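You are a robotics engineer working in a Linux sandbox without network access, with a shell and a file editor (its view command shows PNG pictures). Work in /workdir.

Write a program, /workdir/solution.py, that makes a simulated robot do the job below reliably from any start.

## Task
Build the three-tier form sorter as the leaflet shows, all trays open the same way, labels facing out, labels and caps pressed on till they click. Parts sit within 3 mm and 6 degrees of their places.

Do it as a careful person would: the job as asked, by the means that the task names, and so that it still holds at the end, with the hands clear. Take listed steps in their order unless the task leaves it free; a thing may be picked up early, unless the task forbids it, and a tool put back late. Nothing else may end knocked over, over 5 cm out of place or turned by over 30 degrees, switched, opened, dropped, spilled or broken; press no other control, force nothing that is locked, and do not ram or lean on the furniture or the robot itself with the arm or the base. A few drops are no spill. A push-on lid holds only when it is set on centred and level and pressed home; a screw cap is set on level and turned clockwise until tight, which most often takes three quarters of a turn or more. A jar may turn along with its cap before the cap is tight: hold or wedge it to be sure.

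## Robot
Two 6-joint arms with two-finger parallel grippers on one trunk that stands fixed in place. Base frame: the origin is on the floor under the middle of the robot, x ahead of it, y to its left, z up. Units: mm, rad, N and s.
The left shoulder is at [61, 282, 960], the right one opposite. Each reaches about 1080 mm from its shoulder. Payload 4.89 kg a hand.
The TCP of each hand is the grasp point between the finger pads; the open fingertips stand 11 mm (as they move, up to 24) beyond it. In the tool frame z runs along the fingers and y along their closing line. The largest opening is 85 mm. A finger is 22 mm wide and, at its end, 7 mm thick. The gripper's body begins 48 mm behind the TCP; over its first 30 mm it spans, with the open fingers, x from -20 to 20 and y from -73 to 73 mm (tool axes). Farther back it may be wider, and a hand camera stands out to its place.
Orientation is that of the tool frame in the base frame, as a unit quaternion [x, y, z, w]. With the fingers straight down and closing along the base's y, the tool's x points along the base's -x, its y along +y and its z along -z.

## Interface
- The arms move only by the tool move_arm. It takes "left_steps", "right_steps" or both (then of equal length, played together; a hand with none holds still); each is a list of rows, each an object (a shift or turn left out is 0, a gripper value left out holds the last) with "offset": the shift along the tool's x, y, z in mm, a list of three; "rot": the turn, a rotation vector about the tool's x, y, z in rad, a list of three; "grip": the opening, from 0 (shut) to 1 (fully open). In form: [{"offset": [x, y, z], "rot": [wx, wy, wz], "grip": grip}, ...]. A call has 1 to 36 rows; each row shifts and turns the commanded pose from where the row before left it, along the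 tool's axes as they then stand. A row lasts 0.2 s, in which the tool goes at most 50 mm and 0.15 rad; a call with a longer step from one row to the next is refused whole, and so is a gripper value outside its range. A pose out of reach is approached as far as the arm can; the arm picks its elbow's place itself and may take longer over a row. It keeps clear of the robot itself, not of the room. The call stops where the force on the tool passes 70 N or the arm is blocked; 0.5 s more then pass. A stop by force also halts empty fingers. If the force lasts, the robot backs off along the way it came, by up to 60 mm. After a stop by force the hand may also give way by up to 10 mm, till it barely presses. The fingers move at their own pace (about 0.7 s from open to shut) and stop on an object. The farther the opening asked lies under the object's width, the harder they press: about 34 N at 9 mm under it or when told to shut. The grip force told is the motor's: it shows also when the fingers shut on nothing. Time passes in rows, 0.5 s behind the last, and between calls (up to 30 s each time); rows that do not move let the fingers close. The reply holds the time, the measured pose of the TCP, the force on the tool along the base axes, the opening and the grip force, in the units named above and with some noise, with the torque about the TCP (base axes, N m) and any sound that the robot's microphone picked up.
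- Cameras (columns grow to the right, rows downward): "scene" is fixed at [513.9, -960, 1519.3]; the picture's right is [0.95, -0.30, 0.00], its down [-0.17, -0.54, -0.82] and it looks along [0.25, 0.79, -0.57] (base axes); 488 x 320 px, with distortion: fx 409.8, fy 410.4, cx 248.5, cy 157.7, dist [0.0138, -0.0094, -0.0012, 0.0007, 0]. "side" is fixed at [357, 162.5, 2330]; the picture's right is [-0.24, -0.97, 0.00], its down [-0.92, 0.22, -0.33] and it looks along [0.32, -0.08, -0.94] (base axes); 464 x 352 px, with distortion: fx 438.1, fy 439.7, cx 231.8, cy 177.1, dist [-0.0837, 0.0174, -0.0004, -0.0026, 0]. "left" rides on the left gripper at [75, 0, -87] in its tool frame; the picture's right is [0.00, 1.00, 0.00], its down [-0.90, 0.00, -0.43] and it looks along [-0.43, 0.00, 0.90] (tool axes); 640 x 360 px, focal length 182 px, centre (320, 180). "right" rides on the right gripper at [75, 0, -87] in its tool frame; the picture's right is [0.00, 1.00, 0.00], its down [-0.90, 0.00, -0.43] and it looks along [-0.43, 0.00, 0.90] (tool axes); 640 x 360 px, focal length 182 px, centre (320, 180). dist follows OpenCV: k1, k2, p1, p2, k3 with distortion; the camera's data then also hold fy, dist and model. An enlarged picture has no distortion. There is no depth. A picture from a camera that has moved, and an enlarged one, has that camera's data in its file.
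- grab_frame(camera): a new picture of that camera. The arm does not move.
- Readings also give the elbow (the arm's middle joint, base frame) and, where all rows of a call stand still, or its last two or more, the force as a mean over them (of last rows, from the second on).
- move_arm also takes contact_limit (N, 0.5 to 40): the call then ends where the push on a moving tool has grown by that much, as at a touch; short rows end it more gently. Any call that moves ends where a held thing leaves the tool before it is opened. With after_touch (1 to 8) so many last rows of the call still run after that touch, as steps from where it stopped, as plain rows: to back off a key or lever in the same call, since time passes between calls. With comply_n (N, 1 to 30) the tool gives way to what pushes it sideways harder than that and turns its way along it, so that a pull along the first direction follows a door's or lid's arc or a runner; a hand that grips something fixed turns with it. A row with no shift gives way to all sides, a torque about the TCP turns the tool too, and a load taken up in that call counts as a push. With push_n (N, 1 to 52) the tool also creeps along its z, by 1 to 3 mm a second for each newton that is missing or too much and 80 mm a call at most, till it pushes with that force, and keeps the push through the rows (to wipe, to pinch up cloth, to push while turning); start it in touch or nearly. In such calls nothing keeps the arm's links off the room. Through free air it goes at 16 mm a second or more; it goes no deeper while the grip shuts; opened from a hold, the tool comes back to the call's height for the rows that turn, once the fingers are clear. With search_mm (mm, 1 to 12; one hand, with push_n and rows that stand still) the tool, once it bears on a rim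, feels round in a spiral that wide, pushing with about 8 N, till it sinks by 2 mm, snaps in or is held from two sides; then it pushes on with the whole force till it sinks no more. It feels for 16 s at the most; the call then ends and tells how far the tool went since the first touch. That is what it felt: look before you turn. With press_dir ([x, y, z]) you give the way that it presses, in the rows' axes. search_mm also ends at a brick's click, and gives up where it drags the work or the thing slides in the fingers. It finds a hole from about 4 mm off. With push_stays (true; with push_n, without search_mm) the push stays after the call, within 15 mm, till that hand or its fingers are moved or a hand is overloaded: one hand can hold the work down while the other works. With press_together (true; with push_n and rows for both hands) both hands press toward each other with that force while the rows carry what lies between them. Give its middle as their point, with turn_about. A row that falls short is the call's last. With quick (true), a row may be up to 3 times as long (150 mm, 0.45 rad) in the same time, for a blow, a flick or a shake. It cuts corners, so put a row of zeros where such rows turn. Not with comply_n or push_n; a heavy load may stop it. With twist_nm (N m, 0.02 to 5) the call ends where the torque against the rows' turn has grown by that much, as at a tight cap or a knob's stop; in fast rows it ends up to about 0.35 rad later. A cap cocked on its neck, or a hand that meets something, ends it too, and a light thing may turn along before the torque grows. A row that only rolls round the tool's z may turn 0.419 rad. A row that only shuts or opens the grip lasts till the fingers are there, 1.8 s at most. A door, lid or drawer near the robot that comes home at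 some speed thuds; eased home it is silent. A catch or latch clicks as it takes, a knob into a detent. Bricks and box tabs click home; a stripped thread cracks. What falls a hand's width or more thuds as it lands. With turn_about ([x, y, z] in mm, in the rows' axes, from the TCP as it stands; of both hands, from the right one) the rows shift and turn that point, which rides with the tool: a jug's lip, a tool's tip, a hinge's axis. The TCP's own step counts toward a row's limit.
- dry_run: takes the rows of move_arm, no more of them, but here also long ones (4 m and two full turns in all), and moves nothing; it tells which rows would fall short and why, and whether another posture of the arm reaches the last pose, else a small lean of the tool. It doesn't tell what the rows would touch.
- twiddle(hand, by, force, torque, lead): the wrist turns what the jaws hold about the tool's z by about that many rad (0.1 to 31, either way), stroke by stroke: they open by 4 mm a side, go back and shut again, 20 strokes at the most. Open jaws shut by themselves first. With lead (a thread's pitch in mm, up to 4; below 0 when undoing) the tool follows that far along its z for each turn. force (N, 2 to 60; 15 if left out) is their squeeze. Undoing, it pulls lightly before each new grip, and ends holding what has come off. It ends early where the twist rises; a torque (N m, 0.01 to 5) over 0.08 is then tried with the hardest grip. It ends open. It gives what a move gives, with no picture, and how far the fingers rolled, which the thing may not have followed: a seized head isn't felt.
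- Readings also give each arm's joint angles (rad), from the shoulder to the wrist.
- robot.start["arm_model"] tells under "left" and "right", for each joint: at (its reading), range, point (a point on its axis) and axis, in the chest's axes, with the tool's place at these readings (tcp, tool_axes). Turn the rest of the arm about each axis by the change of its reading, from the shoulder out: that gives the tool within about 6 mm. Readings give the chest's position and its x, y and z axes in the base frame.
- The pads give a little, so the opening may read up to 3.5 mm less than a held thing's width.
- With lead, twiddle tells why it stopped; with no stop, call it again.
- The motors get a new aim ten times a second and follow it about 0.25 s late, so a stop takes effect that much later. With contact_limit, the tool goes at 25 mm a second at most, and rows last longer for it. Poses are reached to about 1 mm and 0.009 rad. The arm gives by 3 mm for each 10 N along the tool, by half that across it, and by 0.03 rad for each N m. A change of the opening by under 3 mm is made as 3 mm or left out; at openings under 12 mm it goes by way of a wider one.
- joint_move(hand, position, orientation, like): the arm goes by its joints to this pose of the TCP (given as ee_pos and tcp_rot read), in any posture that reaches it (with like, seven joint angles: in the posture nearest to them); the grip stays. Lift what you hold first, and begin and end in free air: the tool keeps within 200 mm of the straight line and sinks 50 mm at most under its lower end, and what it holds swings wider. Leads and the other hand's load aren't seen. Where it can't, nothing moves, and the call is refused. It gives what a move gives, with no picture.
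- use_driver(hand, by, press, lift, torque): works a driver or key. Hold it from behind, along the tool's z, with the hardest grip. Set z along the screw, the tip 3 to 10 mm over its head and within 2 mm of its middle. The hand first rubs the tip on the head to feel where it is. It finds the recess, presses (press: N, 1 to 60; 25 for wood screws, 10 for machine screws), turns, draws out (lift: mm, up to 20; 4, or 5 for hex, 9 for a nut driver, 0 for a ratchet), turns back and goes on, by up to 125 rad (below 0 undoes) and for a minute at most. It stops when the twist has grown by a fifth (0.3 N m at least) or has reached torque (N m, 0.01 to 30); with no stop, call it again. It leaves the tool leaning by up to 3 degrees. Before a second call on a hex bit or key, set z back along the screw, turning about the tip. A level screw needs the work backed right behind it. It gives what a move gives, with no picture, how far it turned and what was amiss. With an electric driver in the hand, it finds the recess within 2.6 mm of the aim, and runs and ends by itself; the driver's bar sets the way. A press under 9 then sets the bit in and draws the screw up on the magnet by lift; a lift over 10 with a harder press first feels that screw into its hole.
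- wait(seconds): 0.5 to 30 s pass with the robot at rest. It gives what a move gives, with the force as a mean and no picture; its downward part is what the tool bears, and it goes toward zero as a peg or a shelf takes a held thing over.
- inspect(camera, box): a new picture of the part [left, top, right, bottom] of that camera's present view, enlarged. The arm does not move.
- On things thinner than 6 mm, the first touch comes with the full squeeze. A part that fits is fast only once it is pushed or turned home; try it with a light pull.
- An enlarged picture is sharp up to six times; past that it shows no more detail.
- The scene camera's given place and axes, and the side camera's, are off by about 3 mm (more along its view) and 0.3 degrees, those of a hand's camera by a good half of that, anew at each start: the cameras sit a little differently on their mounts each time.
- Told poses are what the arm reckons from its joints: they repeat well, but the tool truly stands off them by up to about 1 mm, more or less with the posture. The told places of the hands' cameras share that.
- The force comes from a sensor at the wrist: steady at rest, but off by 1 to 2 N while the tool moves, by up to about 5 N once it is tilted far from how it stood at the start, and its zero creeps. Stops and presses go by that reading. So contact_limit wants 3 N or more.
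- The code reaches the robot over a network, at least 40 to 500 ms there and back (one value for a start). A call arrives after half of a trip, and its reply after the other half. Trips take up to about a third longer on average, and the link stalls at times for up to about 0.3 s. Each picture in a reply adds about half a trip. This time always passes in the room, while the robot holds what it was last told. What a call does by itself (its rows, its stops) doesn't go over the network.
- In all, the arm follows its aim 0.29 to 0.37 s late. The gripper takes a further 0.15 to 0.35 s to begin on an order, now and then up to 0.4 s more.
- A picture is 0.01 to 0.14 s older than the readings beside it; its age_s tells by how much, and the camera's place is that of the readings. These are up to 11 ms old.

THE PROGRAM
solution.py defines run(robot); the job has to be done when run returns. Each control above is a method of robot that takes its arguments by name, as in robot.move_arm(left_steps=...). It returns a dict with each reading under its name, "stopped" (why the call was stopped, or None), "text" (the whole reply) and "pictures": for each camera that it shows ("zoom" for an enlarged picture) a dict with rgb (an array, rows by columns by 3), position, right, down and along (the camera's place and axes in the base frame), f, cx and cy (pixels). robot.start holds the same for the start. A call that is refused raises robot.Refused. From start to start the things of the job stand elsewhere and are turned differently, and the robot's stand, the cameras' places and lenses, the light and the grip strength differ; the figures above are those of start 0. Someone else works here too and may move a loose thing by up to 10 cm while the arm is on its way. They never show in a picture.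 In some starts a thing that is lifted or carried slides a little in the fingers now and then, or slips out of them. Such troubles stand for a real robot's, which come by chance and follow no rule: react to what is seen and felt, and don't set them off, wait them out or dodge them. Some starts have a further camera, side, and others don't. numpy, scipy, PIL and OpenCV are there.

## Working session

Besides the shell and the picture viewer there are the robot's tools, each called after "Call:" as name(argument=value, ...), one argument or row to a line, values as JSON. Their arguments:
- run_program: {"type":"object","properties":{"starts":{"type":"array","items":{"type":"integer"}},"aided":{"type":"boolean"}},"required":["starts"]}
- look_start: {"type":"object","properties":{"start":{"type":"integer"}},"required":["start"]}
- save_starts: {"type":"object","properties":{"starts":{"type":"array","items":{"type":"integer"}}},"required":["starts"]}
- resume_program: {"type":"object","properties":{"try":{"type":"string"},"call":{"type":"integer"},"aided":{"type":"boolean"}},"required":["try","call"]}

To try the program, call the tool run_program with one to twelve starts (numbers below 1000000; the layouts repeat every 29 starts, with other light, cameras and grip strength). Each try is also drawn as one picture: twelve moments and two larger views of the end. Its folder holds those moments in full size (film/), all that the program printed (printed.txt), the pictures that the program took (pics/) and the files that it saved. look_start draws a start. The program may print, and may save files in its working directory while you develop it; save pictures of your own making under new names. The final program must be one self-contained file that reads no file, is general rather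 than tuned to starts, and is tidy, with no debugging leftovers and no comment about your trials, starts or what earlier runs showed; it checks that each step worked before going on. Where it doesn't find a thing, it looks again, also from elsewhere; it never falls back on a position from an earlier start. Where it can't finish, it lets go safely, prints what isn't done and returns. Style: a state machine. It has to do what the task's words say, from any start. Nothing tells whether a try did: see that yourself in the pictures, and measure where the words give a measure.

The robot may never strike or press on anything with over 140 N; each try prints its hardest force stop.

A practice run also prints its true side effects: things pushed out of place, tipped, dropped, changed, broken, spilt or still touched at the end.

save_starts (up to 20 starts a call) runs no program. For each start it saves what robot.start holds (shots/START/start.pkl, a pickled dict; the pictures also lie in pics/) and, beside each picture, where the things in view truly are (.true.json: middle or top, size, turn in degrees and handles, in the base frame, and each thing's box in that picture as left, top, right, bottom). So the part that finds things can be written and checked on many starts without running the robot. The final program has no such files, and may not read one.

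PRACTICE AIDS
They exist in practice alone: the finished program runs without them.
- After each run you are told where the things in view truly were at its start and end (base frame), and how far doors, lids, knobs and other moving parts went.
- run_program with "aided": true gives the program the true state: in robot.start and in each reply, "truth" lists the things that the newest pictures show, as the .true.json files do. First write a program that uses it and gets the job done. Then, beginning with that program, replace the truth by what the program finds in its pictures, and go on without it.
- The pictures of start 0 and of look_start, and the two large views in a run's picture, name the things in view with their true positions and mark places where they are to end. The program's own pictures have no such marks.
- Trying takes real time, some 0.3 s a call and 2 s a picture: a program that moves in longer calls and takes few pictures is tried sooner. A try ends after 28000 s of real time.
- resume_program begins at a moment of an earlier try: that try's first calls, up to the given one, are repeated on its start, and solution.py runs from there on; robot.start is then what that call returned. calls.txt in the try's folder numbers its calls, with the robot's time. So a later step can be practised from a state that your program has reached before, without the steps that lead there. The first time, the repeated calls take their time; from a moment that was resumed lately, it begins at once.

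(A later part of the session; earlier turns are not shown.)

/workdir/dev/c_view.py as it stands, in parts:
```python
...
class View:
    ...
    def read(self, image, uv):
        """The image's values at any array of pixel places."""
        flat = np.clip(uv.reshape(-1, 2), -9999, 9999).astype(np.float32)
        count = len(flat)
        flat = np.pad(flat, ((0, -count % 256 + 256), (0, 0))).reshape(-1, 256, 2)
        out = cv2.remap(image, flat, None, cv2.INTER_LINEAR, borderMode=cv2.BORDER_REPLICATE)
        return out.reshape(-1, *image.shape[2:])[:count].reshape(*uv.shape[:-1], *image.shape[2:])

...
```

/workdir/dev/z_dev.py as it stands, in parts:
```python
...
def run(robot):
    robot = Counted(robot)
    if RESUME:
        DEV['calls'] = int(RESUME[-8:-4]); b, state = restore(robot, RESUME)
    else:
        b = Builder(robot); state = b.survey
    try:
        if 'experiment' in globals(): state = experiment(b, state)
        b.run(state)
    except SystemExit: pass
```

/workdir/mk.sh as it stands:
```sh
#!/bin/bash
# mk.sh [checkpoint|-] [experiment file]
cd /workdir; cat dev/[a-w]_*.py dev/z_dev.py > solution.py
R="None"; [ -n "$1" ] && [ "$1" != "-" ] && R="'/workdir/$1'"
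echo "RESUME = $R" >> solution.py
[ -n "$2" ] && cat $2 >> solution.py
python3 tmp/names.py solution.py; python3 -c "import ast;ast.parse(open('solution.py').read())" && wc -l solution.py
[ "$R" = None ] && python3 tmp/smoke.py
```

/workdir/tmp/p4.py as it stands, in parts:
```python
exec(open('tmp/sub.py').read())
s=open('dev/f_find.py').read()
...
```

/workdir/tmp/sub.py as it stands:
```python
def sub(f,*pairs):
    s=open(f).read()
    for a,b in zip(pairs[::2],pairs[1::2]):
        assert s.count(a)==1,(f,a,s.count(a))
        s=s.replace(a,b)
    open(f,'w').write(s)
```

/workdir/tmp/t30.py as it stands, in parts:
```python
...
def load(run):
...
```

Call:
run_program(
  starts=[87,88,89,90,91,92,93,94,95,96,97,98],
)

```text
start 87: the program ran to its end; ended at 1263 s after 642 calls; force stops 0; side effects: none; picture: runs/035_start87/film.png
truly, at the start (base frame, mm): blue form tray middle [830.0, 50.0, 758.0], turned -96.0 degrees; riser middle [713.0, 444.0, 784.0], turned -93.0 degrees; riser middle [672.0, -347.0, 784.0], turned -88.0 degrees; riser middle [759.0, 442.0, 784.0], turned -93.0 degrees; riser middle [943.0, 432.0, 784.0], turned -93.0 degrees; green form tray middle [819.0, 288.0, 766.0], turned -93.0 degrees; riser middle [718.0, -345.0, 784.0], turned -88.0 degrees; riser middle [805.0, 439.0, 784.0], turned -93.0 degrees; riser middle [902.0, -339.0, 784.0], turned -88.0 degrees; riser middle [764.0, -344.0, 784.0], turned -88.0 degrees; red form tray middle [782.0, -193.0, 766.0], turned -88.0 degrees; divider middle [789.0, -393.0, 768.0], turned 2.0 degrees; blue label clip middle [1090.0, 369.0, 746.0], turned -132.0 degrees; green label clip middle [927.0, 521.0, 750.0], turned -173.0 degrees; red label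 clip middle [856.0, 513.0, 754.0], turned -67.0 degrees; corner cap middle [851.0, 437.0, 767.0], turned 177.0 degrees
truly, at the end (base frame, mm): blue form tray middle [830.0, 50.0, 758.0], turned -96.0 degrees; riser middle [751.0, 149.0, 872.0], turned -175.0 degrees; riser middle [732.0, -31.0, 872.0], turned 4.0 degrees; riser middle [751.0, 150.0, 796.0], turned -135.0 degrees; riser middle [930.0, 131.0, 796.0], turned 167.0 degrees; green form tray middle [830.0, 50.0, 834.0], turned -96.0 degrees; riser middle [732.0, -31.0, 796.0], turned -36.0 degrees; riser middle [929.0, 131.0, 872.0], turned 58.0 degrees; riser middle [910.0, -50.0, 796.0], turned -76.0 degrees; riser middle [911.0, -50.0, 872.0], turned 144.0 degrees; red form tray middle [831.0, 50.0, 910.0], turned -96.0 degrees; divider middle [900.0, 44.0, 916.0], turned 84.0 degrees; blue label clip middle [716.0, 62.0, 766.0], turned -96.0 degrees; green label clip middle [716.0, 62.0, 842.0], turned -96.0 degrees; red label clip middle [716.0, 62.0, 918.0], turned -96.0 degrees; corner cap middle [930.0, 131.0, 931.0], turned -10.0 degrees
Done: blue label
Done: rear left riser on the blue tray
Done: rear right riser on the blue tray
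Done: front left riser on the blue tray
Done: front right riser on the blue tray
Done: green tray
Done: green label
Done: rear left riser on the green tray
Done: rear right riser on the green tray
Done: front left riser on the green tray
Done: front right riser on the green tray
Done: red tray
Done: divider
Done: red label
Setback: the left arm fell short: stopped in row 24 (left hand): the held thing left the tool; the commanded pose is now the measured one
The cap has slipped out of the left hand
Done: rear left cap on the red tray
Setback: the right arm fell short: stopped in row 16 (right hand): the held thing left the tool; the commanded pose is now the measured one
The cap has slipped out of the right hand
Done: rear right cap on the red tray
Done: front left cap on the red tray
Done: front right cap on the red tray
The sorter is built.

start 88: the program ran to its end; ended at 1809 s after 841 calls; force stops 0; side effects: none; picture: runs/035_start88/film.png
truly, at the start (base frame, mm): blue form tray middle [872.0, 144.0, 758.0], turned -81.0 degrees; riser middle [671.0, 504.0, 784.0], turned -83.0 degrees; riser middle [769.0, -254.0, 784.0], turned -83.0 degrees; riser middle [717.0, 510.0, 784.0], turned -83.0 degrees; riser middle [899.0, 534.0, 784.0], turned -83.0 degrees; green form tray middle [804.0, 370.0, 766.0], turned -83.0 degrees; riser middle [814.0, -249.0, 784.0], turned -83.0 degrees; riser middle [762.0, 516.0, 784.0], turned -83.0 degrees; riser middle [997.0, -228.0, 784.0], turned -83.0 degrees; riser middle [860.0, -244.0, 784.0], turned -83.0 degrees; red form tray middle [866.0, -92.0, 766.0], turned -83.0 degrees; divider middle [889.0, -291.0, 768.0], turned 7.0 degrees; blue label clip middle [996.0, 507.0,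 746.0], turned -6.0 degrees; green label clip middle [727.0, 556.0, 754.0], turned -150.0 degrees; red label clip middle [782.0, 593.0, 754.0], turned -104.0 degrees; corner cap middle [808.0, 522.0, 767.0], turned -173.0 degrees
truly, at the end (base frame, mm): blue form tray middle [872.0, 145.0, 758.0], turned -81.0 degrees; riser middle [771.0, 222.0, 872.0], turned -6.0 degrees; riser middle [798.0, 41.0, 796.0], turned -25.0 degrees; riser middle [948.0, 249.0, 872.0], turned 37.0 degrees; riser middle [948.0, 249.0, 796.0], turned 159.0 degrees; green form tray middle [873.0, 145.0, 834.0], turned -81.0 degrees; riser middle [798.0, 42.0, 872.0], turned -139.0 degrees; riser middle [770.0, 221.0, 796.0], turned 107.0 degrees; riser middle [975.0, 69.0, 796.0], turned -2.0 degrees; riser middle [976.0, 69.0, 872.0], turned -141.0 degrees; red form tray middle [873.0, 145.0, 910.0], turned -81.0 degrees; divider middle [942.0, 155.0, 916.0], turned -81.0 degrees; blue label clip middle [759.0, 127.0, 766.0], turned -81.0 degrees; green label clip middle [759.0, 128.0, 842.0], turned -81.0 degrees; red label clip middle [760.0, 128.0, 918.0], turned -82.0 degrees; corner cap middle [949.0, 249.0, 931.0], turned 148.0 degrees
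Setback: the left arm fell short: stopped in row 36 (left hand): the held thing left the tool; the commanded pose is now the measured one
The blue label has slipped out of the left hand
Done: blue label
Done: rear left riser on the blue tray
Done: rear right riser on the blue tray
Done: front left riser on the blue tray
Done: front right riser on the blue tray
Done: green tray
Done: green label
Done: rear left riser on the green tray
Done: rear right riser on the green tray
Setback: the left arm fell short: stopped in row 9 (left hand): the held thing left the tool; the commanded pose is now the measured one
The riser has slipped out of the left hand
Setback: the riser is not where it was
Done: front left riser on the green tray
Done: front right riser on the green tray
Setback: the left arm fell short: stopped in row 7 (left hand): the held thing left the tool; the commanded pose is now the measured one
The red tray has slipped out of the left hand
Done: red tray
Done: divider
Done: red label
Done: rear left cap on the red tray
Done: rear right cap on the red tray
Done: front left cap on the red tray
Setback: the left arm fell short: stopped in row 19 (left hand): the held thing left the tool; the commanded pose is now the measured one
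The cap has slipped out of the left hand
Setback: the left arm finds no free way
Setback: the left arm finds no free way
Setback: the left arm finds no free way
Setback: the left arm finds no free way
Setback: the left arm finds no free way
Setback: the left arm finds no free way
Setback: the left arm fell short: stopped in row 7 (left hand): the held thing left the tool; the commanded pose is now the measured one
The cap has slipped out of the left hand
Done: front right cap on the red tray
The sorter is built.

start 89: the program ran to its end; ended at 1202 s after 638 calls; force stops 0; side effects: none; picture: runs/035_start89/film.png
truly, at the start (base frame, mm): blue form tray middle [774.0, -15.0, 758.0], turned -90.0 degrees; riser middle [689.0, 371.0, 784.0], turned -93.0 degrees; riser middle [670.0, -410.0, 784.0], turned -92.0 degrees; riser middle [735.0, 369.0, 784.0], turned -93.0 degrees; riser middle [918.0, 360.0, 784.0], turned -93.0 degrees; green form tray middle [797.0, 216.0, 766.0], turned -93.0 degrees; riser middle [716.0, -411.0, 784.0], turned -92.0 degrees; riser middle [780.0, 367.0, 784.0], turned -93.0 degrees; riser middle [900.0, -417.0, 784.0], turned -92.0 degrees; riser middle [762.0, -413.0, 784.0], turned -92.0 degrees; red form tray middle [790.0, -264.0, 766.0], turned -92.0 degrees; divider middle [783.0, -464.0, 768.0], turned -2.0 degrees; blue label clip middle [1084.0, 218.0, 746.0], turned 33.0 degrees; green label clip middle [916.0, 443.0, 752.0], turned -146.0 degrees; red label clip middle [769.0, 433.0, 754.0], turned 141.0 degrees; corner cap middle [973.0, 201.0, 749.0], turned 92.0 degrees
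truly, at the end (base frame, mm): blue form tray middle [776.0, -14.0, 758.0], turned -90.0 degrees; riser middle [686.0, 76.0, 796.0], turned -149.0 degrees; riser middle [687.0, -106.0, 796.0], turned -31.0 degrees; riser middle [687.0, 75.0, 872.0], turned 171.0 degrees; riser middle [866.0, 77.0, 796.0], turned -70.0 degrees; green form tray middle [777.0, -15.0, 834.0], turned -90.0 degrees; riser middle [688.0, -106.0, 872.0], turned 10.0 degrees; riser middle [867.0, 76.0, 872.0], turned 50.0 degrees; riser middle [867.0, -105.0, 796.0], turned -130.0 degrees; riser middle [868.0, -105.0, 872.0], turned -30.0 degrees; red form tray middle [777.0, -15.0, 910.0], turned -90.0 degrees; divider middle [848.0, -15.0, 916.0], turned 90.0 degrees; blue label clip middle [661.0, -15.0, 766.0], turned -90.0 degrees; green label clip middle [662.0, -15.0, 842.0], turned -90.0 degrees; red label clip middle [663.0, -16.0, 918.0], turned -90.0 degrees; corner cap middle [688.0, -107.0, 931.0], turned -85.0 degrees
Done: blue label
Done: rear left riser on the blue tray
Done: rear right riser on the blue tray
Done: front left riser on the blue tray
Done: front right riser on the blue tray
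Done: green tray
Done: green label
Done: rear left riser on the green tray
Done: rear right riser on the green tray
Done: front left riser on the green tray
Done: front right riser on the green tray
Done: red tray
Done: divider
Done: red label
Done: rear left cap on the red tray
Done: rear right cap on the red tray
Done: front left cap on the red tray
Done: front right cap on the red tray
The sorter is built.

start 90: the program ran to its end; ended at 1320 s after 615 calls; force stops 0; side effects: none; picture: runs/035_start90/film.png
truly, at the start (base frame, mm): blue form tray middle [857.0, 70.0, 758.0], turned -94.0 degrees; riser middle [729.0, 453.0, 784.0], turned -90.0 degrees; riser middle [718.0, -311.0, 784.0], turned -93.0 degrees; riser middle [775.0, 452.0, 784.0], turned -90.0 degrees; riser middle [959.0, 452.0, 784.0], turned -90.0 degrees; green form tray middle [843.0, 302.0, 766.0], turned -90.0 degrees; riser middle [764.0, -314.0, 784.0], turned -93.0 degrees; riser middle [821.0, 452.0, 784.0], turned -90.0 degrees; riser middle [947.0, -325.0, 784.0], turned -93.0 degrees; riser middle [810.0, -317.0, 784.0], turned -93.0 degrees; red form tray middle [841.0, -168.0, 766.0], turned -93.0 degrees; divider middle [830.0, -368.0, 768.0], turned -3.0 degrees; blue label clip middle [1060.0, 425.0, 746.0], turned -20.0 degrees; green label clip middle [760.0, 537.0, 752.0], turned 68.0 degrees; red label clip middle [959.0, 515.0, 754.0], turned -89.0 degrees; corner cap middle [924.0, 491.0, 757.0], turned -146.0 degrees
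truly, at the end (base frame, mm): blue form tray middle [857.0, 70.0, 758.0], turned -94.0 degrees; riser middle [775.0, 168.0, 872.0], turned -174.0 degrees; riser middle [762.0, -14.0, 872.0], turned 6.0 degrees; riser middle [775.0, 168.0, 796.0], turned 122.0 degrees; riser middle [954.0, 154.0, 796.0], turned 169.0 degrees; green form tray middle [858.0, 70.0, 834.0], turned -94.0 degrees; riser middle [761.0, -14.0, 796.0], turned -35.0 degrees; riser middle [955.0, 154.0, 872.0], turned 46.0 degrees; riser middle [941.0, -27.0, 796.0], turned -115.0 degrees; riser middle [941.0, -27.0, 872.0], turned -174.0 degrees; red form tray middle [859.0, 70.0, 910.0], turned -94.0 degrees; divider middle [928.0, 65.0, 916.0], turned 86.0 degrees; blue label clip middle [743.0, 79.0, 766.0], turned -94.0 degrees; green label clip middle [744.0, 79.0, 842.0], turned -94.0 degrees; red label clip middle [744.0, 78.0, 918.0], turned -94.0 degrees; corner cap middle [955.0, 154.0, 931.0], turned 105.0 degrees
Done: blue label
Done: rear left riser on the blue tray
Done: rear right riser on the blue tray
Done: front left riser on the blue tray
Done: front right riser on the blue tray
Done: green tray
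Done: green label
Done: rear left riser on the green tray
Done: rear right riser on the green tray
Done: front left riser on the green tray
Done: front right riser on the green tray
Done: red tray
Setback: the divider is not seen in its seat
Done: divider
Done: red label
Done: rear left cap on the red tray
Done: rear right cap on the red tray
Done: front left cap on the red tray
Done: front right cap on the red tray
The sorter is built.

start 91: the program ran to its end; ended at 952 s after 574 calls; force stops 0; side effects: none; picture: runs/035_start91/film.png
truly, at the start (base frame, mm): blue form tray middle [849.0, 73.0, 758.0], turned -89.0 degrees; riser middle [668.0, 447.0, 784.0], turned -85.0 degrees; riser middle [725.0, -316.0, 784.0], turned -85.0 degrees; riser middle [714.0, 451.0, 784.0], turned -85.0 degrees; riser middle [897.0, 467.0, 784.0], turned -85.0 degrees; green form tray middle [795.0, 307.0, 766.0], turned -85.0 degrees; riser middle [771.0, -313.0, 784.0], turned -85.0 degrees; riser middle [760.0, 455.0, 784.0], turned -85.0 degrees; riser middle [954.0, -298.0, 784.0], turned -85.0 degrees; riser middle [817.0, -309.0, 784.0], turned -85.0 degrees; red form tray middle [827.0, -158.0, 766.0], turned -85.0 degrees; divider middle [843.0, -357.0, 768.0], turned 5.0 degrees; blue label clip middle [1072.0, 452.0, 746.0], turned -16.0 degrees; green label clip middle [877.0, 560.0, 750.0], turned -28.0 degrees; red label clip middle [658.0, 535.0, 751.0], turned 55.0 degrees; corner cap middle [805.0, 459.0, 767.0], turned -175.0 degrees
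truly, at the end (base frame, mm): blue form tray middle [848.0, 73.0, 758.0], turned -89.0 degrees; riser middle [759.0, 162.0, 872.0], turned 151.0 degrees; riser middle [760.0, -20.0, 872.0], turned 30.0 degrees; riser middle [938.0, 164.0, 872.0], turned 51.0 degrees; riser middle [938.0, 165.0, 796.0], turned 151.0 degrees; green form tray middle [849.0, 72.0, 834.0], turned -89.0 degrees; riser middle [760.0, -20.0, 796.0], turned 72.0 degrees; riser middle [758.0, 162.0, 796.0], turned 111.0 degrees; riser middle [940.0, -18.0, 796.0], turned -89.0 degrees; riser middle [940.0, -18.0, 872.0], turned -149.0 degrees; red form tray middle [849.0, 72.0, 910.0], turned -89.0 degrees; divider middle [919.0, 73.0, 916.0], turned 91.0 degrees; blue label clip middle [734.0, 71.0, 766.0], turned -89.0 degrees; green label clip middle [734.0, 71.0, 842.0], turned -89.0 degrees; red label clip middle [735.0, 71.0, 918.0], turned -89.0 degrees; corner cap middle [939.0, 164.0, 931.0], turned 164.0 degrees
Done: blue label
Done: rear left riser on the blue tray
Done: rear right riser on the blue tray
Done: front left riser on the blue tray
Done: front right riser on the blue tray
Setback: the left arm fell short: stopped in row 4 (left hand): the held thing left the tool; the commanded pose is now the measured one
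The green tray has slipped out of the left hand
Done: green tray
Done: green label
Done: rear left riser on the green tray
Done: rear right riser on the green tray
Done: front left riser on the green tray
Done: front right riser on the green tray
Done: red tray
Done: divider
Done: red label
Done: rear left cap on the red tray
Done: rear right cap on the red tray
Done: front left cap on the red tray
Done: front right cap on the red tray
The sorter is built.

start 92: the program ran to its end; ended at 1077 s after 573 calls; force stops 0; side effects: none; picture: runs/035_start92/film.png
truly, at the start (base frame, mm): blue form tray middle [787.0, 52.0, 758.0], turned -83.0 degrees; riser middle [644.0, 425.0, 784.0], turned -85.0 degrees; riser middle [713.0, -342.0, 784.0], turned -85.0 degrees; riser middle [690.0, 429.0, 784.0], turned -85.0 degrees; riser middle [874.0, 446.0, 784.0], turned -85.0 degrees; green form tray middle [773.0, 301.0, 766.0], turned -79.0 degrees; riser middle [759.0, -338.0, 784.0], turned -85.0 degrees; riser middle [736.0, 433.0, 784.0], turned -85.0 degrees; riser middle [942.0, -321.0, 784.0], turned -85.0 degrees; riser middle [805.0, -334.0, 784.0], turned -85.0 degrees; red form tray middle [814.0, -182.0, 766.0], turned -85.0 degrees; divider middle [832.0, -381.0, 768.0], turned 5.0 degrees; blue label clip middle [844.0, 493.0, 758.0], turned 5.0 degrees; green label clip middle [624.0, 514.0, 751.0], turned 115.0 degrees; red label clip middle [707.0, 509.0, 754.0], turned 84.0 degrees; corner cap middle [951.0, 292.0, 749.0], turned -131.0 degrees
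truly, at the end (base frame, mm): blue form tray middle [787.0, 52.0, 758.0], turned -84.0 degrees; riser middle [689.0, 132.0, 872.0], turned -164.0 degrees; riser middle [708.0, -48.0, 796.0], turned -24.0 degrees; riser middle [689.0, 132.0, 796.0], turned -141.0 degrees; riser middle [867.0, 152.0, 796.0], turned -163.0 degrees; green form tray middle [788.0, 51.0, 834.0], turned -84.0 degrees; riser middle [709.0, -49.0, 872.0], turned 16.0 degrees; riser middle [868.0, 152.0, 872.0], turned 16.0 degrees; riser middle [887.0, -29.0, 796.0], turned -63.0 degrees; riser middle [887.0, -29.0, 872.0], turned 94.0 degrees; red form tray middle [788.0, 51.0, 910.0], turned -84.0 degrees; divider middle [859.0, 58.0, 916.0], turned 96.0 degrees; blue label clip middle [673.0, 39.0, 766.0], turned -84.0 degrees; green label clip middle [674.0, 39.0, 842.0], turned -84.0 degrees; red label clip middle [674.0, 39.0, 918.0], turned -83.0 degrees; corner cap middle [709.0, -49.0, 931.0], turned -102.0 degrees
Done: blue label
Done: rear left riser on the blue tray
Done: rear right riser on the blue tray
Done: front left riser on the blue tray
Done: front right riser on the blue tray
Done: green tray
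Done: green label
Done: rear left riser on the green tray
Done: rear right riser on the green tray
Done: front left riser on the green tray
Done: front right riser on the green tray
Done: red tray
Done: divider
Done: red label
Done: rear left cap on the red tray
Setback: the cap is not where it was
Done: rear right cap on the red tray
Done: front left cap on the red tray
Done: front right cap on the red tray
The sorter is built.

start 93: the program ran to its end; ended at 982 s after 570 calls; force stops 0; side effects: none; picture: runs/035_start93/film.png
truly, at the start (base frame, mm): blue form tray middle [823.0, -32.0, 758.0], turned -92.0 degrees; riser middle [695.0, 362.0, 784.0], turned -90.0 degrees; riser middle [683.0, -411.0, 784.0], turned -91.0 degrees; riser middle [741.0, 362.0, 784.0], turned -90.0 degrees; riser middle [925.0, 361.0, 784.0], turned -90.0 degrees; green form tray middle [810.0, 211.0, 766.0], turned -90.0 degrees; riser middle [729.0, -411.0, 784.0], turned -91.0 degrees; riser middle [787.0, 362.0, 784.0], turned -90.0 degrees; riser middle [913.0, -415.0, 784.0], turned -91.0 degrees; riser middle [775.0, -412.0, 784.0], turned -91.0 degrees; red form tray middle [801.0, -263.0, 766.0], turned -91.0 degrees; divider middle [798.0, -463.0, 768.0], turned -1.0 degrees; blue label clip middle [1009.0, 271.0, 746.0], turned 42.0 degrees; green label clip middle [900.0, 443.0, 753.0], turned -139.0 degrees; red label clip middle [735.0, 410.0, 754.0], turned -66.0 degrees; corner cap middle [878.0, 393.0, 757.0], turned -115.0 degrees
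truly, at the end (base frame, mm): blue form tray middle [824.0, -32.0, 758.0], turned -92.0 degrees; riser middle [738.0, 62.0, 872.0], turned 168.0 degrees; riser middle [732.0, -120.0, 872.0], turned 8.0 degrees; riser middle [737.0, 62.0, 796.0], turned -151.0 degrees; riser middle [917.0, 56.0, 796.0], turned 148.0 degrees; green form tray middle [824.0, -32.0, 834.0], turned -92.0 degrees; riser middle [731.0, -119.0, 796.0], turned -32.0 degrees; riser middle [917.0, 56.0, 872.0], turned 68.0 degrees; riser middle [911.0, -126.0, 796.0], turned -71.0 degrees; riser middle [912.0, -126.0, 872.0], turned 163.0 degrees; red form tray middle [825.0, -32.0, 910.0], turned -92.0 degrees; divider middle [895.0, -34.0, 916.0], turned -92.0 degrees; blue label clip middle [709.0, -28.0, 766.0], turned -92.0 degrees; green label clip middle [710.0, -28.0, 842.0], turned -92.0 degrees; red label clip middle [710.0, -29.0, 918.0], turned -92.0 degrees; corner cap middle [738.0, 62.0, 931.0], turned 107.0 degrees
Done: blue label
Done: rear left riser on the blue tray
Done: rear right riser on the blue tray
Done: front left riser on the blue tray
Done: front right riser on the blue tray
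Done: green tray
Done: green label
Done: rear left riser on the green tray
Done: rear right riser on the green tray
Done: front left riser on the green tray
Done: front right riser on the green tray
Done: red tray
Done: divider
Done: red label
Done: rear left cap on the red tray
Done: rear right cap on the red tray
Done: front left cap on the red tray
Done: front right cap on the red tray
Undone: red label
Done: red label
The sorter is built.

start 94: the program ran to its end; ended at 1453 s after 622 calls; force stops 0; side effects: none; picture: runs/035_start94/film.png
truly, at the start (base frame, mm): blue form tray middle [843.0, -8.0, 758.0], turned -88.0 degrees; riser middle [718.0, 381.0, 784.0], turned -91.0 degrees; riser middle [745.0, -414.0, 784.0], turned -86.0 degrees; riser middle [764.0, 381.0, 784.0], turned -91.0 degrees; riser middle [948.0, 378.0, 784.0], turned -91.0 degrees; green form tray middle [831.0, 230.0, 766.0], turned -91.0 degrees; riser middle [791.0, -411.0, 784.0], turned -86.0 degrees; riser middle [810.0, 380.0, 784.0], turned -91.0 degrees; riser middle [974.0, -399.0, 784.0], turned -86.0 degrees; riser middle [836.0, -408.0, 784.0], turned -86.0 degrees; red form tray middle [850.0, -257.0, 766.0], turned -86.0 degrees; divider middle [863.0, -456.0, 768.0], turned 4.0 degrees; blue label clip middle [1084.0, 367.0, 746.0], turned 25.0 degrees; green label clip middle [864.0, 462.0, 751.0], turned 177.0 degrees; red label clip middle [707.0, 426.0, 754.0], turned 25.0 degrees; corner cap middle [1013.0, 348.0, 749.0], turned 38.0 degrees
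truly, at the end (base frame, mm): blue form tray middle [843.0, -7.0, 758.0], turned -88.0 degrees; riser middle [752.0, 81.0, 872.0], turned -48.0 degrees; riser middle [757.0, -101.0, 796.0], turned -29.0 degrees; riser middle [751.0, 81.0, 796.0], turned -147.0 degrees; riser middle [931.0, 87.0, 796.0], turned 152.0 degrees; green form tray middle [844.0, -7.0, 834.0], turned -88.0 degrees; riser middle [758.0, -101.0, 872.0], turned 11.0 degrees; riser middle [932.0, 86.0, 872.0], turned 71.0 degrees; riser middle [937.0, -95.0, 796.0], turned -88.0 degrees; riser middle [937.0, -95.0, 872.0], turned 151.0 degrees; red form tray middle [844.0, -7.0, 910.0], turned -88.0 degrees; divider middle [914.0, -4.0, 916.0], turned 92.0 degrees; blue label clip middle [729.0, -11.0, 766.0], turned -88.0 degrees; green label clip middle [729.0, -11.0, 842.0], turned -88.0 degrees; red label clip middle [730.0, -11.0, 918.0], turned -89.0 degrees; corner cap middle [932.0, 87.0, 931.0], turned 109.0 degrees
Setback: the blue label was not gripped as meant
Done: blue label
Done: rear left riser on the blue tray
Done: rear right riser on the blue tray
Done: front left riser on the blue tray
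Done: front right riser on the blue tray
Done: green tray
Done: green label
Done: rear left riser on the green tray
Done: rear right riser on the green tray
Done: front left riser on the green tray
Done: front right riser on the green tray
Done: red tray
Setback: the divider does not go in
Done: divider
Done: red label
Done: rear left cap on the red tray
Done: rear right cap on the red tray
Done: front left cap on the red tray
Done: front right cap on the red tray
The sorter is built.

start 95: the program ran to its end; ended at 1038 s after 543 calls; force stops 0; side effects: none; picture: runs/035_start95/film.png
truly, at the start (base frame, mm): blue form tray middle [808.0, -33.0, 758.0], turned -96.0 degrees; riser middle [671.0, 361.0, 784.0], turned -93.0 degrees; riser middle [668.0, -450.0, 784.0], turned -83.0 degrees; riser middle [717.0, 359.0, 784.0], turned -93.0 degrees; riser middle [900.0, 349.0, 784.0], turned -93.0 degrees; green form tray middle [777.0, 205.0, 766.0], turned -93.0 degrees; riser middle [713.0, -444.0, 784.0], turned -83.0 degrees; riser middle [763.0, 356.0, 784.0], turned -93.0 degrees; riser middle [896.0, -422.0, 784.0], turned -83.0 degrees; riser middle [759.0, -439.0, 784.0], turned -83.0 degrees; red form tray middle [764.0, -287.0, 766.0], turned -83.0 degrees; divider middle [788.0, -486.0, 768.0], turned 7.0 degrees; blue label clip middle [1038.0, 262.0, 746.0], turned 97.0 degrees; green label clip middle [674.0, 430.0, 754.0], turned 1.0 degrees; red label clip middle [788.0, 405.0, 758.0], turned -3.0 degrees; corner cap middle [956.0, 231.0, 749.0], turned 94.0 degrees
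truly, at the end (base frame, mm): blue form tray middle [809.0, -33.0, 758.0], turned -95.0 degrees; riser middle [730.0, 66.0, 872.0], turned 164.0 degrees; riser middle [711.0, -115.0, 872.0], turned 4.0 degrees; riser middle [729.0, 66.0, 796.0], turned -155.0 degrees; riser middle [908.0, 48.0, 796.0], turned 144.0 degrees; green form tray middle [809.0, -33.0, 834.0], turned -96.0 degrees; riser middle [711.0, -115.0, 796.0], turned -36.0 degrees; riser middle [908.0, 48.0, 872.0], turned 64.0 degrees; riser middle [890.0, -133.0, 796.0], turned -136.0 degrees; riser middle [890.0, -133.0, 872.0], turned -156.0 degrees; red form tray middle [810.0, -34.0, 910.0], turned -96.0 degrees; divider middle [879.0, -41.0, 916.0], turned -96.0 degrees; blue label clip middle [695.0, -22.0, 766.0], turned -95.0 degrees; green label clip middle [695.0, -22.0, 842.0], turned -96.0 degrees; red label clip middle [695.0, -22.0, 918.0], turned -96.0 degrees; corner cap middle [711.0, -115.0, 931.0], turned -165.0 degrees
Done: blue label
Done: rear left riser on the blue tray
Done: rear right riser on the blue tray
Done: front left riser on the blue tray
Done: front right riser on the blue tray
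Done: green tray
Done: green label
Done: rear left riser on the green tray
Done: rear right riser on the green tray
Done: front left riser on the green tray
Done: front right riser on the green tray
Done: red tray
Done: divider
Done: red label
Done: rear left cap on the red tray
Done: rear right cap on the red tray
Done: front left cap on the red tray
Done: front right cap on the red tray
The sorter is built.

start 96: the program ran to its end; ended at 1024 s after 562 calls; force stops 0; side effects: none; picture: runs/035_start96/film.png
truly, at the start (base frame, mm): blue form tray middle [831.0, -102.0, 758.0], turned -86.0 degrees; riser middle [715.0, 300.0, 784.0], turned -94.0 degrees; riser middle [650.0, -493.0, 784.0], turned -90.0 degrees; riser middle [761.0, 296.0, 784.0], turned -94.0 degrees; riser middle [945.0, 283.0, 784.0], turned -94.0 degrees; green form tray middle [819.0, 142.0, 766.0], turned -94.0 degrees; riser middle [696.0, -493.0, 784.0], turned -90.0 degrees; riser middle [807.0, 293.0, 784.0], turned -94.0 degrees; riser middle [880.0, -494.0, 784.0], turned -90.0 degrees; riser middle [742.0, -493.0, 784.0], turned -90.0 degrees; red form tray middle [765.0, -343.0, 766.0], turned -90.0 degrees; divider middle [764.0, -543.0, 768.0], turned 0.0 degrees; blue label clip middle [1058.0, 214.0, 746.0], turned -98.0 degrees; green label clip middle [766.0, 360.0, 754.0], turned 39.0 degrees; red label clip middle [686.0, 383.0, 746.0], turned 38.0 degrees; corner cap middle [893.0, 257.0, 757.0], turned -167.0 degrees
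truly, at the end (base frame, mm): blue form tray middle [830.0, -102.0, 758.0], turned -86.0 degrees; riser middle [735.0, -16.0, 796.0], turned -46.0 degrees; riser middle [747.0, -198.0, 872.0], turned -166.0 degrees; riser middle [736.0, -17.0, 872.0], turned -107.0 degrees; riser middle [915.0, -6.0, 796.0], turned 156.0 degrees; green form tray middle [831.0, -102.0, 834.0], turned -86.0 degrees; riser middle [927.0, -187.0, 872.0], turned 153.0 degrees; riser middle [916.0, -6.0, 872.0], turned 74.0 degrees; riser middle [926.0, -187.0, 796.0], turned 54.0 degrees; riser middle [747.0, -198.0, 796.0], turned -125.0 degrees; red form tray middle [832.0, -102.0, 910.0], turned -87.0 degrees; divider middle [901.0, -98.0, 916.0], turned -87.0 degrees; blue label clip middle [716.0, -109.0, 766.0], turned -86.0 degrees; green label clip middle [716.0, -109.0, 842.0], turned -86.0 degrees; red label clip middle [717.0, -109.0, 918.0], turned -86.0 degrees; corner cap middle [916.0, -6.0, 931.0], turned 112.0 degrees
Done: blue label
Done: rear left riser on the blue tray
Done: rear right riser on the blue tray
Done: front left riser on the blue tray
Done: front right riser on the blue tray
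Done: green tray
Done: green label
Done: rear left riser on the green tray
Done: rear right riser on the green tray
Done: front left riser on the green tray
Done: front right riser on the green tray
Done: red tray
Done: divider
Done: red label
Done: rear left cap on the red tray
Done: rear right cap on the red tray
Done: front left cap on the red tray
Done: front right cap on the red tray
The sorter is built.

start 97: the program ran to its end; ended at 1045 s after 522 calls; force stops 0; side effects: none; picture: runs/035_start97/film.png
truly, at the start (base frame, mm): blue form tray middle [832.0, -6.0, 758.0], turned -89.0 degrees; riser middle [723.0, 408.0, 784.0], turned -94.0 degrees; riser middle [701.0, -383.0, 784.0], turned -92.0 degrees; riser middle [769.0, 406.0, 784.0], turned -94.0 degrees; riser middle [952.0, 394.0, 784.0], turned -94.0 degrees; green form tray middle [827.0, 251.0, 766.0], turned -94.0 degrees; riser middle [747.0, -385.0, 784.0], turned -92.0 degrees; riser middle [814.0, 403.0, 784.0], turned -94.0 degrees; riser middle [931.0, -393.0, 784.0], turned -92.0 degrees; riser middle [793.0, -387.0, 784.0], turned -92.0 degrees; red form tray middle [822.0, -238.0, 766.0], turned -92.0 degrees; divider middle [814.0, -438.0, 768.0], turned -2.0 degrees; blue label clip middle [1077.0, 300.0, 746.0], turned -107.0 degrees; green label clip middle [772.0, 466.0, 754.0], turned -34.0 degrees; red label clip middle [879.0, 464.0, 754.0], turned 80.0 degrees; corner cap middle [995.0, 410.0, 749.0], turned -150.0 degrees
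truly, at the end (base frame, mm): blue form tray middle [832.0, -6.0, 758.0], turned -89.0 degrees; riser middle [741.0, 83.0, 796.0], turned 111.0 degrees; riser middle [744.0, -99.0, 872.0], turned 11.0 degrees; riser middle [741.0, 83.0, 872.0], turned 171.0 degrees; riser middle [920.0, 86.0, 796.0], turned 151.0 degrees; green form tray middle [832.0, -7.0, 834.0], turned -89.0 degrees; riser middle [744.0, -99.0, 796.0], turned -29.0 degrees; riser middle [921.0, 86.0, 872.0], turned 51.0 degrees; riser middle [924.0, -96.0, 796.0], turned -69.0 degrees; riser middle [924.0, -96.0, 872.0], turned 130.0 degrees; red form tray middle [833.0, -6.0, 910.0], turned -89.0 degrees; divider middle [903.0, -5.0, 916.0], turned 91.0 degrees; blue label clip middle [717.0, -9.0, 766.0], turned -89.0 degrees; green label clip middle [718.0, -9.0, 842.0], turned -89.0 degrees; red label clip middle [718.0, -8.0, 918.0], turned -89.0 degrees; corner cap middle [742.0, 83.0, 931.0], turned 108.0 degrees
Done: blue label
Done: rear left riser on the blue tray
Done: rear right riser on the blue tray
Done: front left riser on the blue tray
Done: front right riser on the blue tray
Done: green tray
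Done: green label
Done: rear left riser on the green tray
Done: rear right riser on the green tray
Done: front left riser on the green tray
Done: front right riser on the green tray
Done: red tray
Done: divider
Done: red label
Done: rear left cap on the red tray
Done: rear right cap on the red tray
Done: front left cap on the red tray
Done: front right cap on the red tray
The sorter is built.

start 98: the program ran to its end; ended at 931 s after 555 calls; force stops 0; side effects: none; picture: runs/035_start98/film.png
truly, at the start (base frame, mm): blue form tray middle [807.0, 130.0, 758.0], turned -86.0 degrees; riser middle [640.0, 518.0, 784.0], turned -90.0 degrees; riser middle [690.0, -263.0, 784.0], turned -85.0 degrees; riser middle [686.0, 518.0, 784.0], turned -90.0 degrees; riser middle [870.0, 519.0, 784.0], turned -90.0 degrees; green form tray middle [756.0, 368.0, 766.0], turned -90.0 degrees; riser middle [735.0, -260.0, 784.0], turned -85.0 degrees; riser middle [732.0, 518.0, 784.0], turned -90.0 degrees; riser middle [919.0, -244.0, 784.0], turned -85.0 degrees; riser middle [781.0, -256.0, 784.0], turned -85.0 degrees; red form tray middle [791.0, -104.0, 766.0], turned -85.0 degrees; divider middle [808.0, -304.0, 768.0], turned 5.0 degrees; blue label clip middle [869.0, 570.0, 754.0], turned -153.0 degrees; green label clip middle [808.0, 599.0, 753.0], turned 86.0 degrees; red label clip middle [755.0, 568.0, 758.0], turned 0.0 degrees; corner cap middle [968.0, 471.0, 749.0], turned 34.0 degrees
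truly, at the end (base frame, mm): blue form tray middle [808.0, 130.0, 758.0], turned -86.0 degrees; riser middle [713.0, 215.0, 872.0], turned 174.0 degrees; riser middle [725.0, 33.0, 872.0], turned 33.0 degrees; riser middle [893.0, 226.0, 872.0], turned -108.0 degrees; riser middle [892.0, 226.0, 796.0], turned 153.0 degrees; green form tray middle [808.0, 130.0, 834.0], turned -86.0 degrees; riser middle [724.0, 34.0, 796.0], turned -147.0 degrees; riser middle [713.0, 215.0, 796.0], turned -126.0 degrees; riser middle [904.0, 45.0, 796.0], turned -86.0 degrees; riser middle [904.0, 45.0, 872.0], turned -167.0 degrees; red form tray middle [809.0, 130.0, 910.0], turned -86.0 degrees; divider middle [879.0, 135.0, 916.0], turned 94.0 degrees; blue label clip middle [693.0, 123.0, 766.0], turned -86.0 degrees; green label clip middle [694.0, 123.0, 842.0], turned -86.0 degrees; red label clip middle [694.0, 123.0, 918.0], turned -86.0 degrees; corner cap middle [714.0, 215.0, 931.0], turned 146.0 degrees
Done: blue label
Done: rear left riser on the blue tray
Done: rear right riser on the blue tray
Done: front left riser on the blue tray
Done: front right riser on the blue tray
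Done: green tray
Setback: the left arm fell short: stopped in row 25 (left hand): the held thing left the tool; the commanded pose is now the measured one
The green label has slipped out of the left hand
Done: green label
Done: rear left riser on the green tray
Done: rear right riser on the green tray
Done: front left riser on the green tray
Done: front right riser on the green tray
Done: red tray
Done: divider
Done: red label
Done: rear left cap on the red tray
Done: rear right cap on the red tray
Setback: the cap is not where it was
Done: front left cap on the red tray
Done: front right cap on the red tray
The sorter is built.
```

View /workdir/runs/035_start88/film.png

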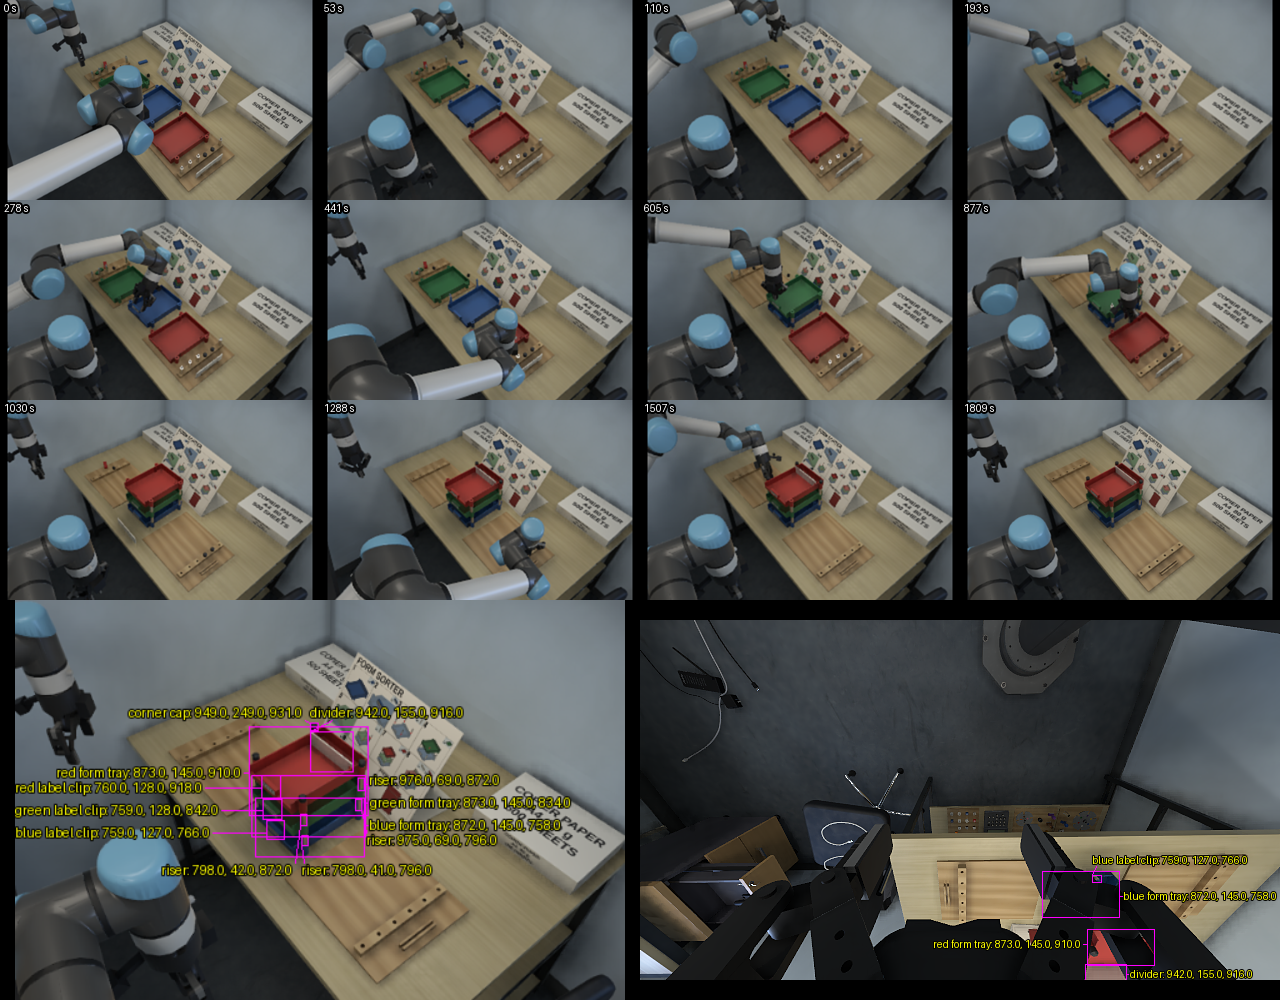

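```bash
cd /workdir; cp solution.py old/final_035.py; ls runs/035_start93 runs/035_start93/film | head -40; ls runs/035_start93/pics | tail -5; python3 - <<'E'
import json,glob
f=sorted(glob.glob('/workdir/shots/0/pics/*side*.true.json'))[0]
d=json.load(open(f)); 
for t in (d if isinstance(d,list) else d.get('things',d)):
    if any(k in t['name'] for k in ('divider','cap','red')): print(t)
E
```

```text
runs/035_start93:
calls.txt
film
film.png
pics
printed.txt
solution.py

runs/035_start93/film:
00_0s.png
01_54s.png
02_79s.png
03_120s.png
04_176s.png
05_247s.png
06_307s.png
07_425s.png
08_588s.png
09_792s.png
10_878s.png
11_982s.png
617_zoom.png
621_zoom.json
621_zoom.png
622_zoom.json
622_zoom.png
{'name': 'red form tray', 'centre': [782.0, -193.0, 766.0], 'size': [201.0, 234.0, 36.0], 'yaw': -88.0, 'tilt': 0, 'foot_top_z': [748.0, 784.0], 'box': [264, 156, 332, 227]}
{'name': 'divider', 'centre': [789.0, -393.0, 768.0], 'size': [157.0, 4.0, 40.0], 'yaw': 2.0, 'tilt': 0, 'foot_top_z': [748.0, 788.0], 'box': [339, 156, 356, 197]}
{'name': 'red label clip', 'centre': [856.0, 513.0, 754.0], 'size': [58.0, 12.0, 20.0], 'yaw': -67.0, 'tilt': 84, 'foot_top_z': [740.0, 767.0], 'box': [101, 209, 116, 224]}
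{'name': 'corner cap', 'centre': [851.0, 437.0, 767.0], 'size': [18.0, 18.0, 22.0], 'yaw': 177.0, 'tilt': 0, 'foot_top_z': [756.0, 778.0], 'box': [125, 209, 131, 214]}
```

```bash
cd /workdir; cat > tmp/ed1.py <<'E'
exec(open('tmp/sub.py').read())
sub('dev/z_dev.py','''    except SystemExit: pass
''','''    except SystemExit: pass
    if 'truth' in robot._r.start:
        seen = {}
        for cam in ('scene', 'left', 'right'):
            for t in robot.grab_frame(camera=cam).get('truth', []): seen[t['name'], tuple(t['centre'])] = t
        json.dump(list(seen.values()), open('end.json', 'w'))
''')
E
python3 tmp/ed1.py; ./mk.sh -; cat > tmp/end.py <<'E'
import json,glob,sys,numpy as np
for d in sorted(glob.glob(f'/workdir/runs/{sys.argv[1]}_*')):
    try: T=json.load(open(d+'/end.json'))
    except Exception: continue
    print(d[-8:],' '.join(f"{t['name'].split()[0][:3]}{t['name'].split()[-1][0]}:{t['tilt']}" for t in T if t['tilt']>0) or 'all level', len(T))
E
```

```text
UNDEFINED run experiment
2804 solution.py
smoke ok
```

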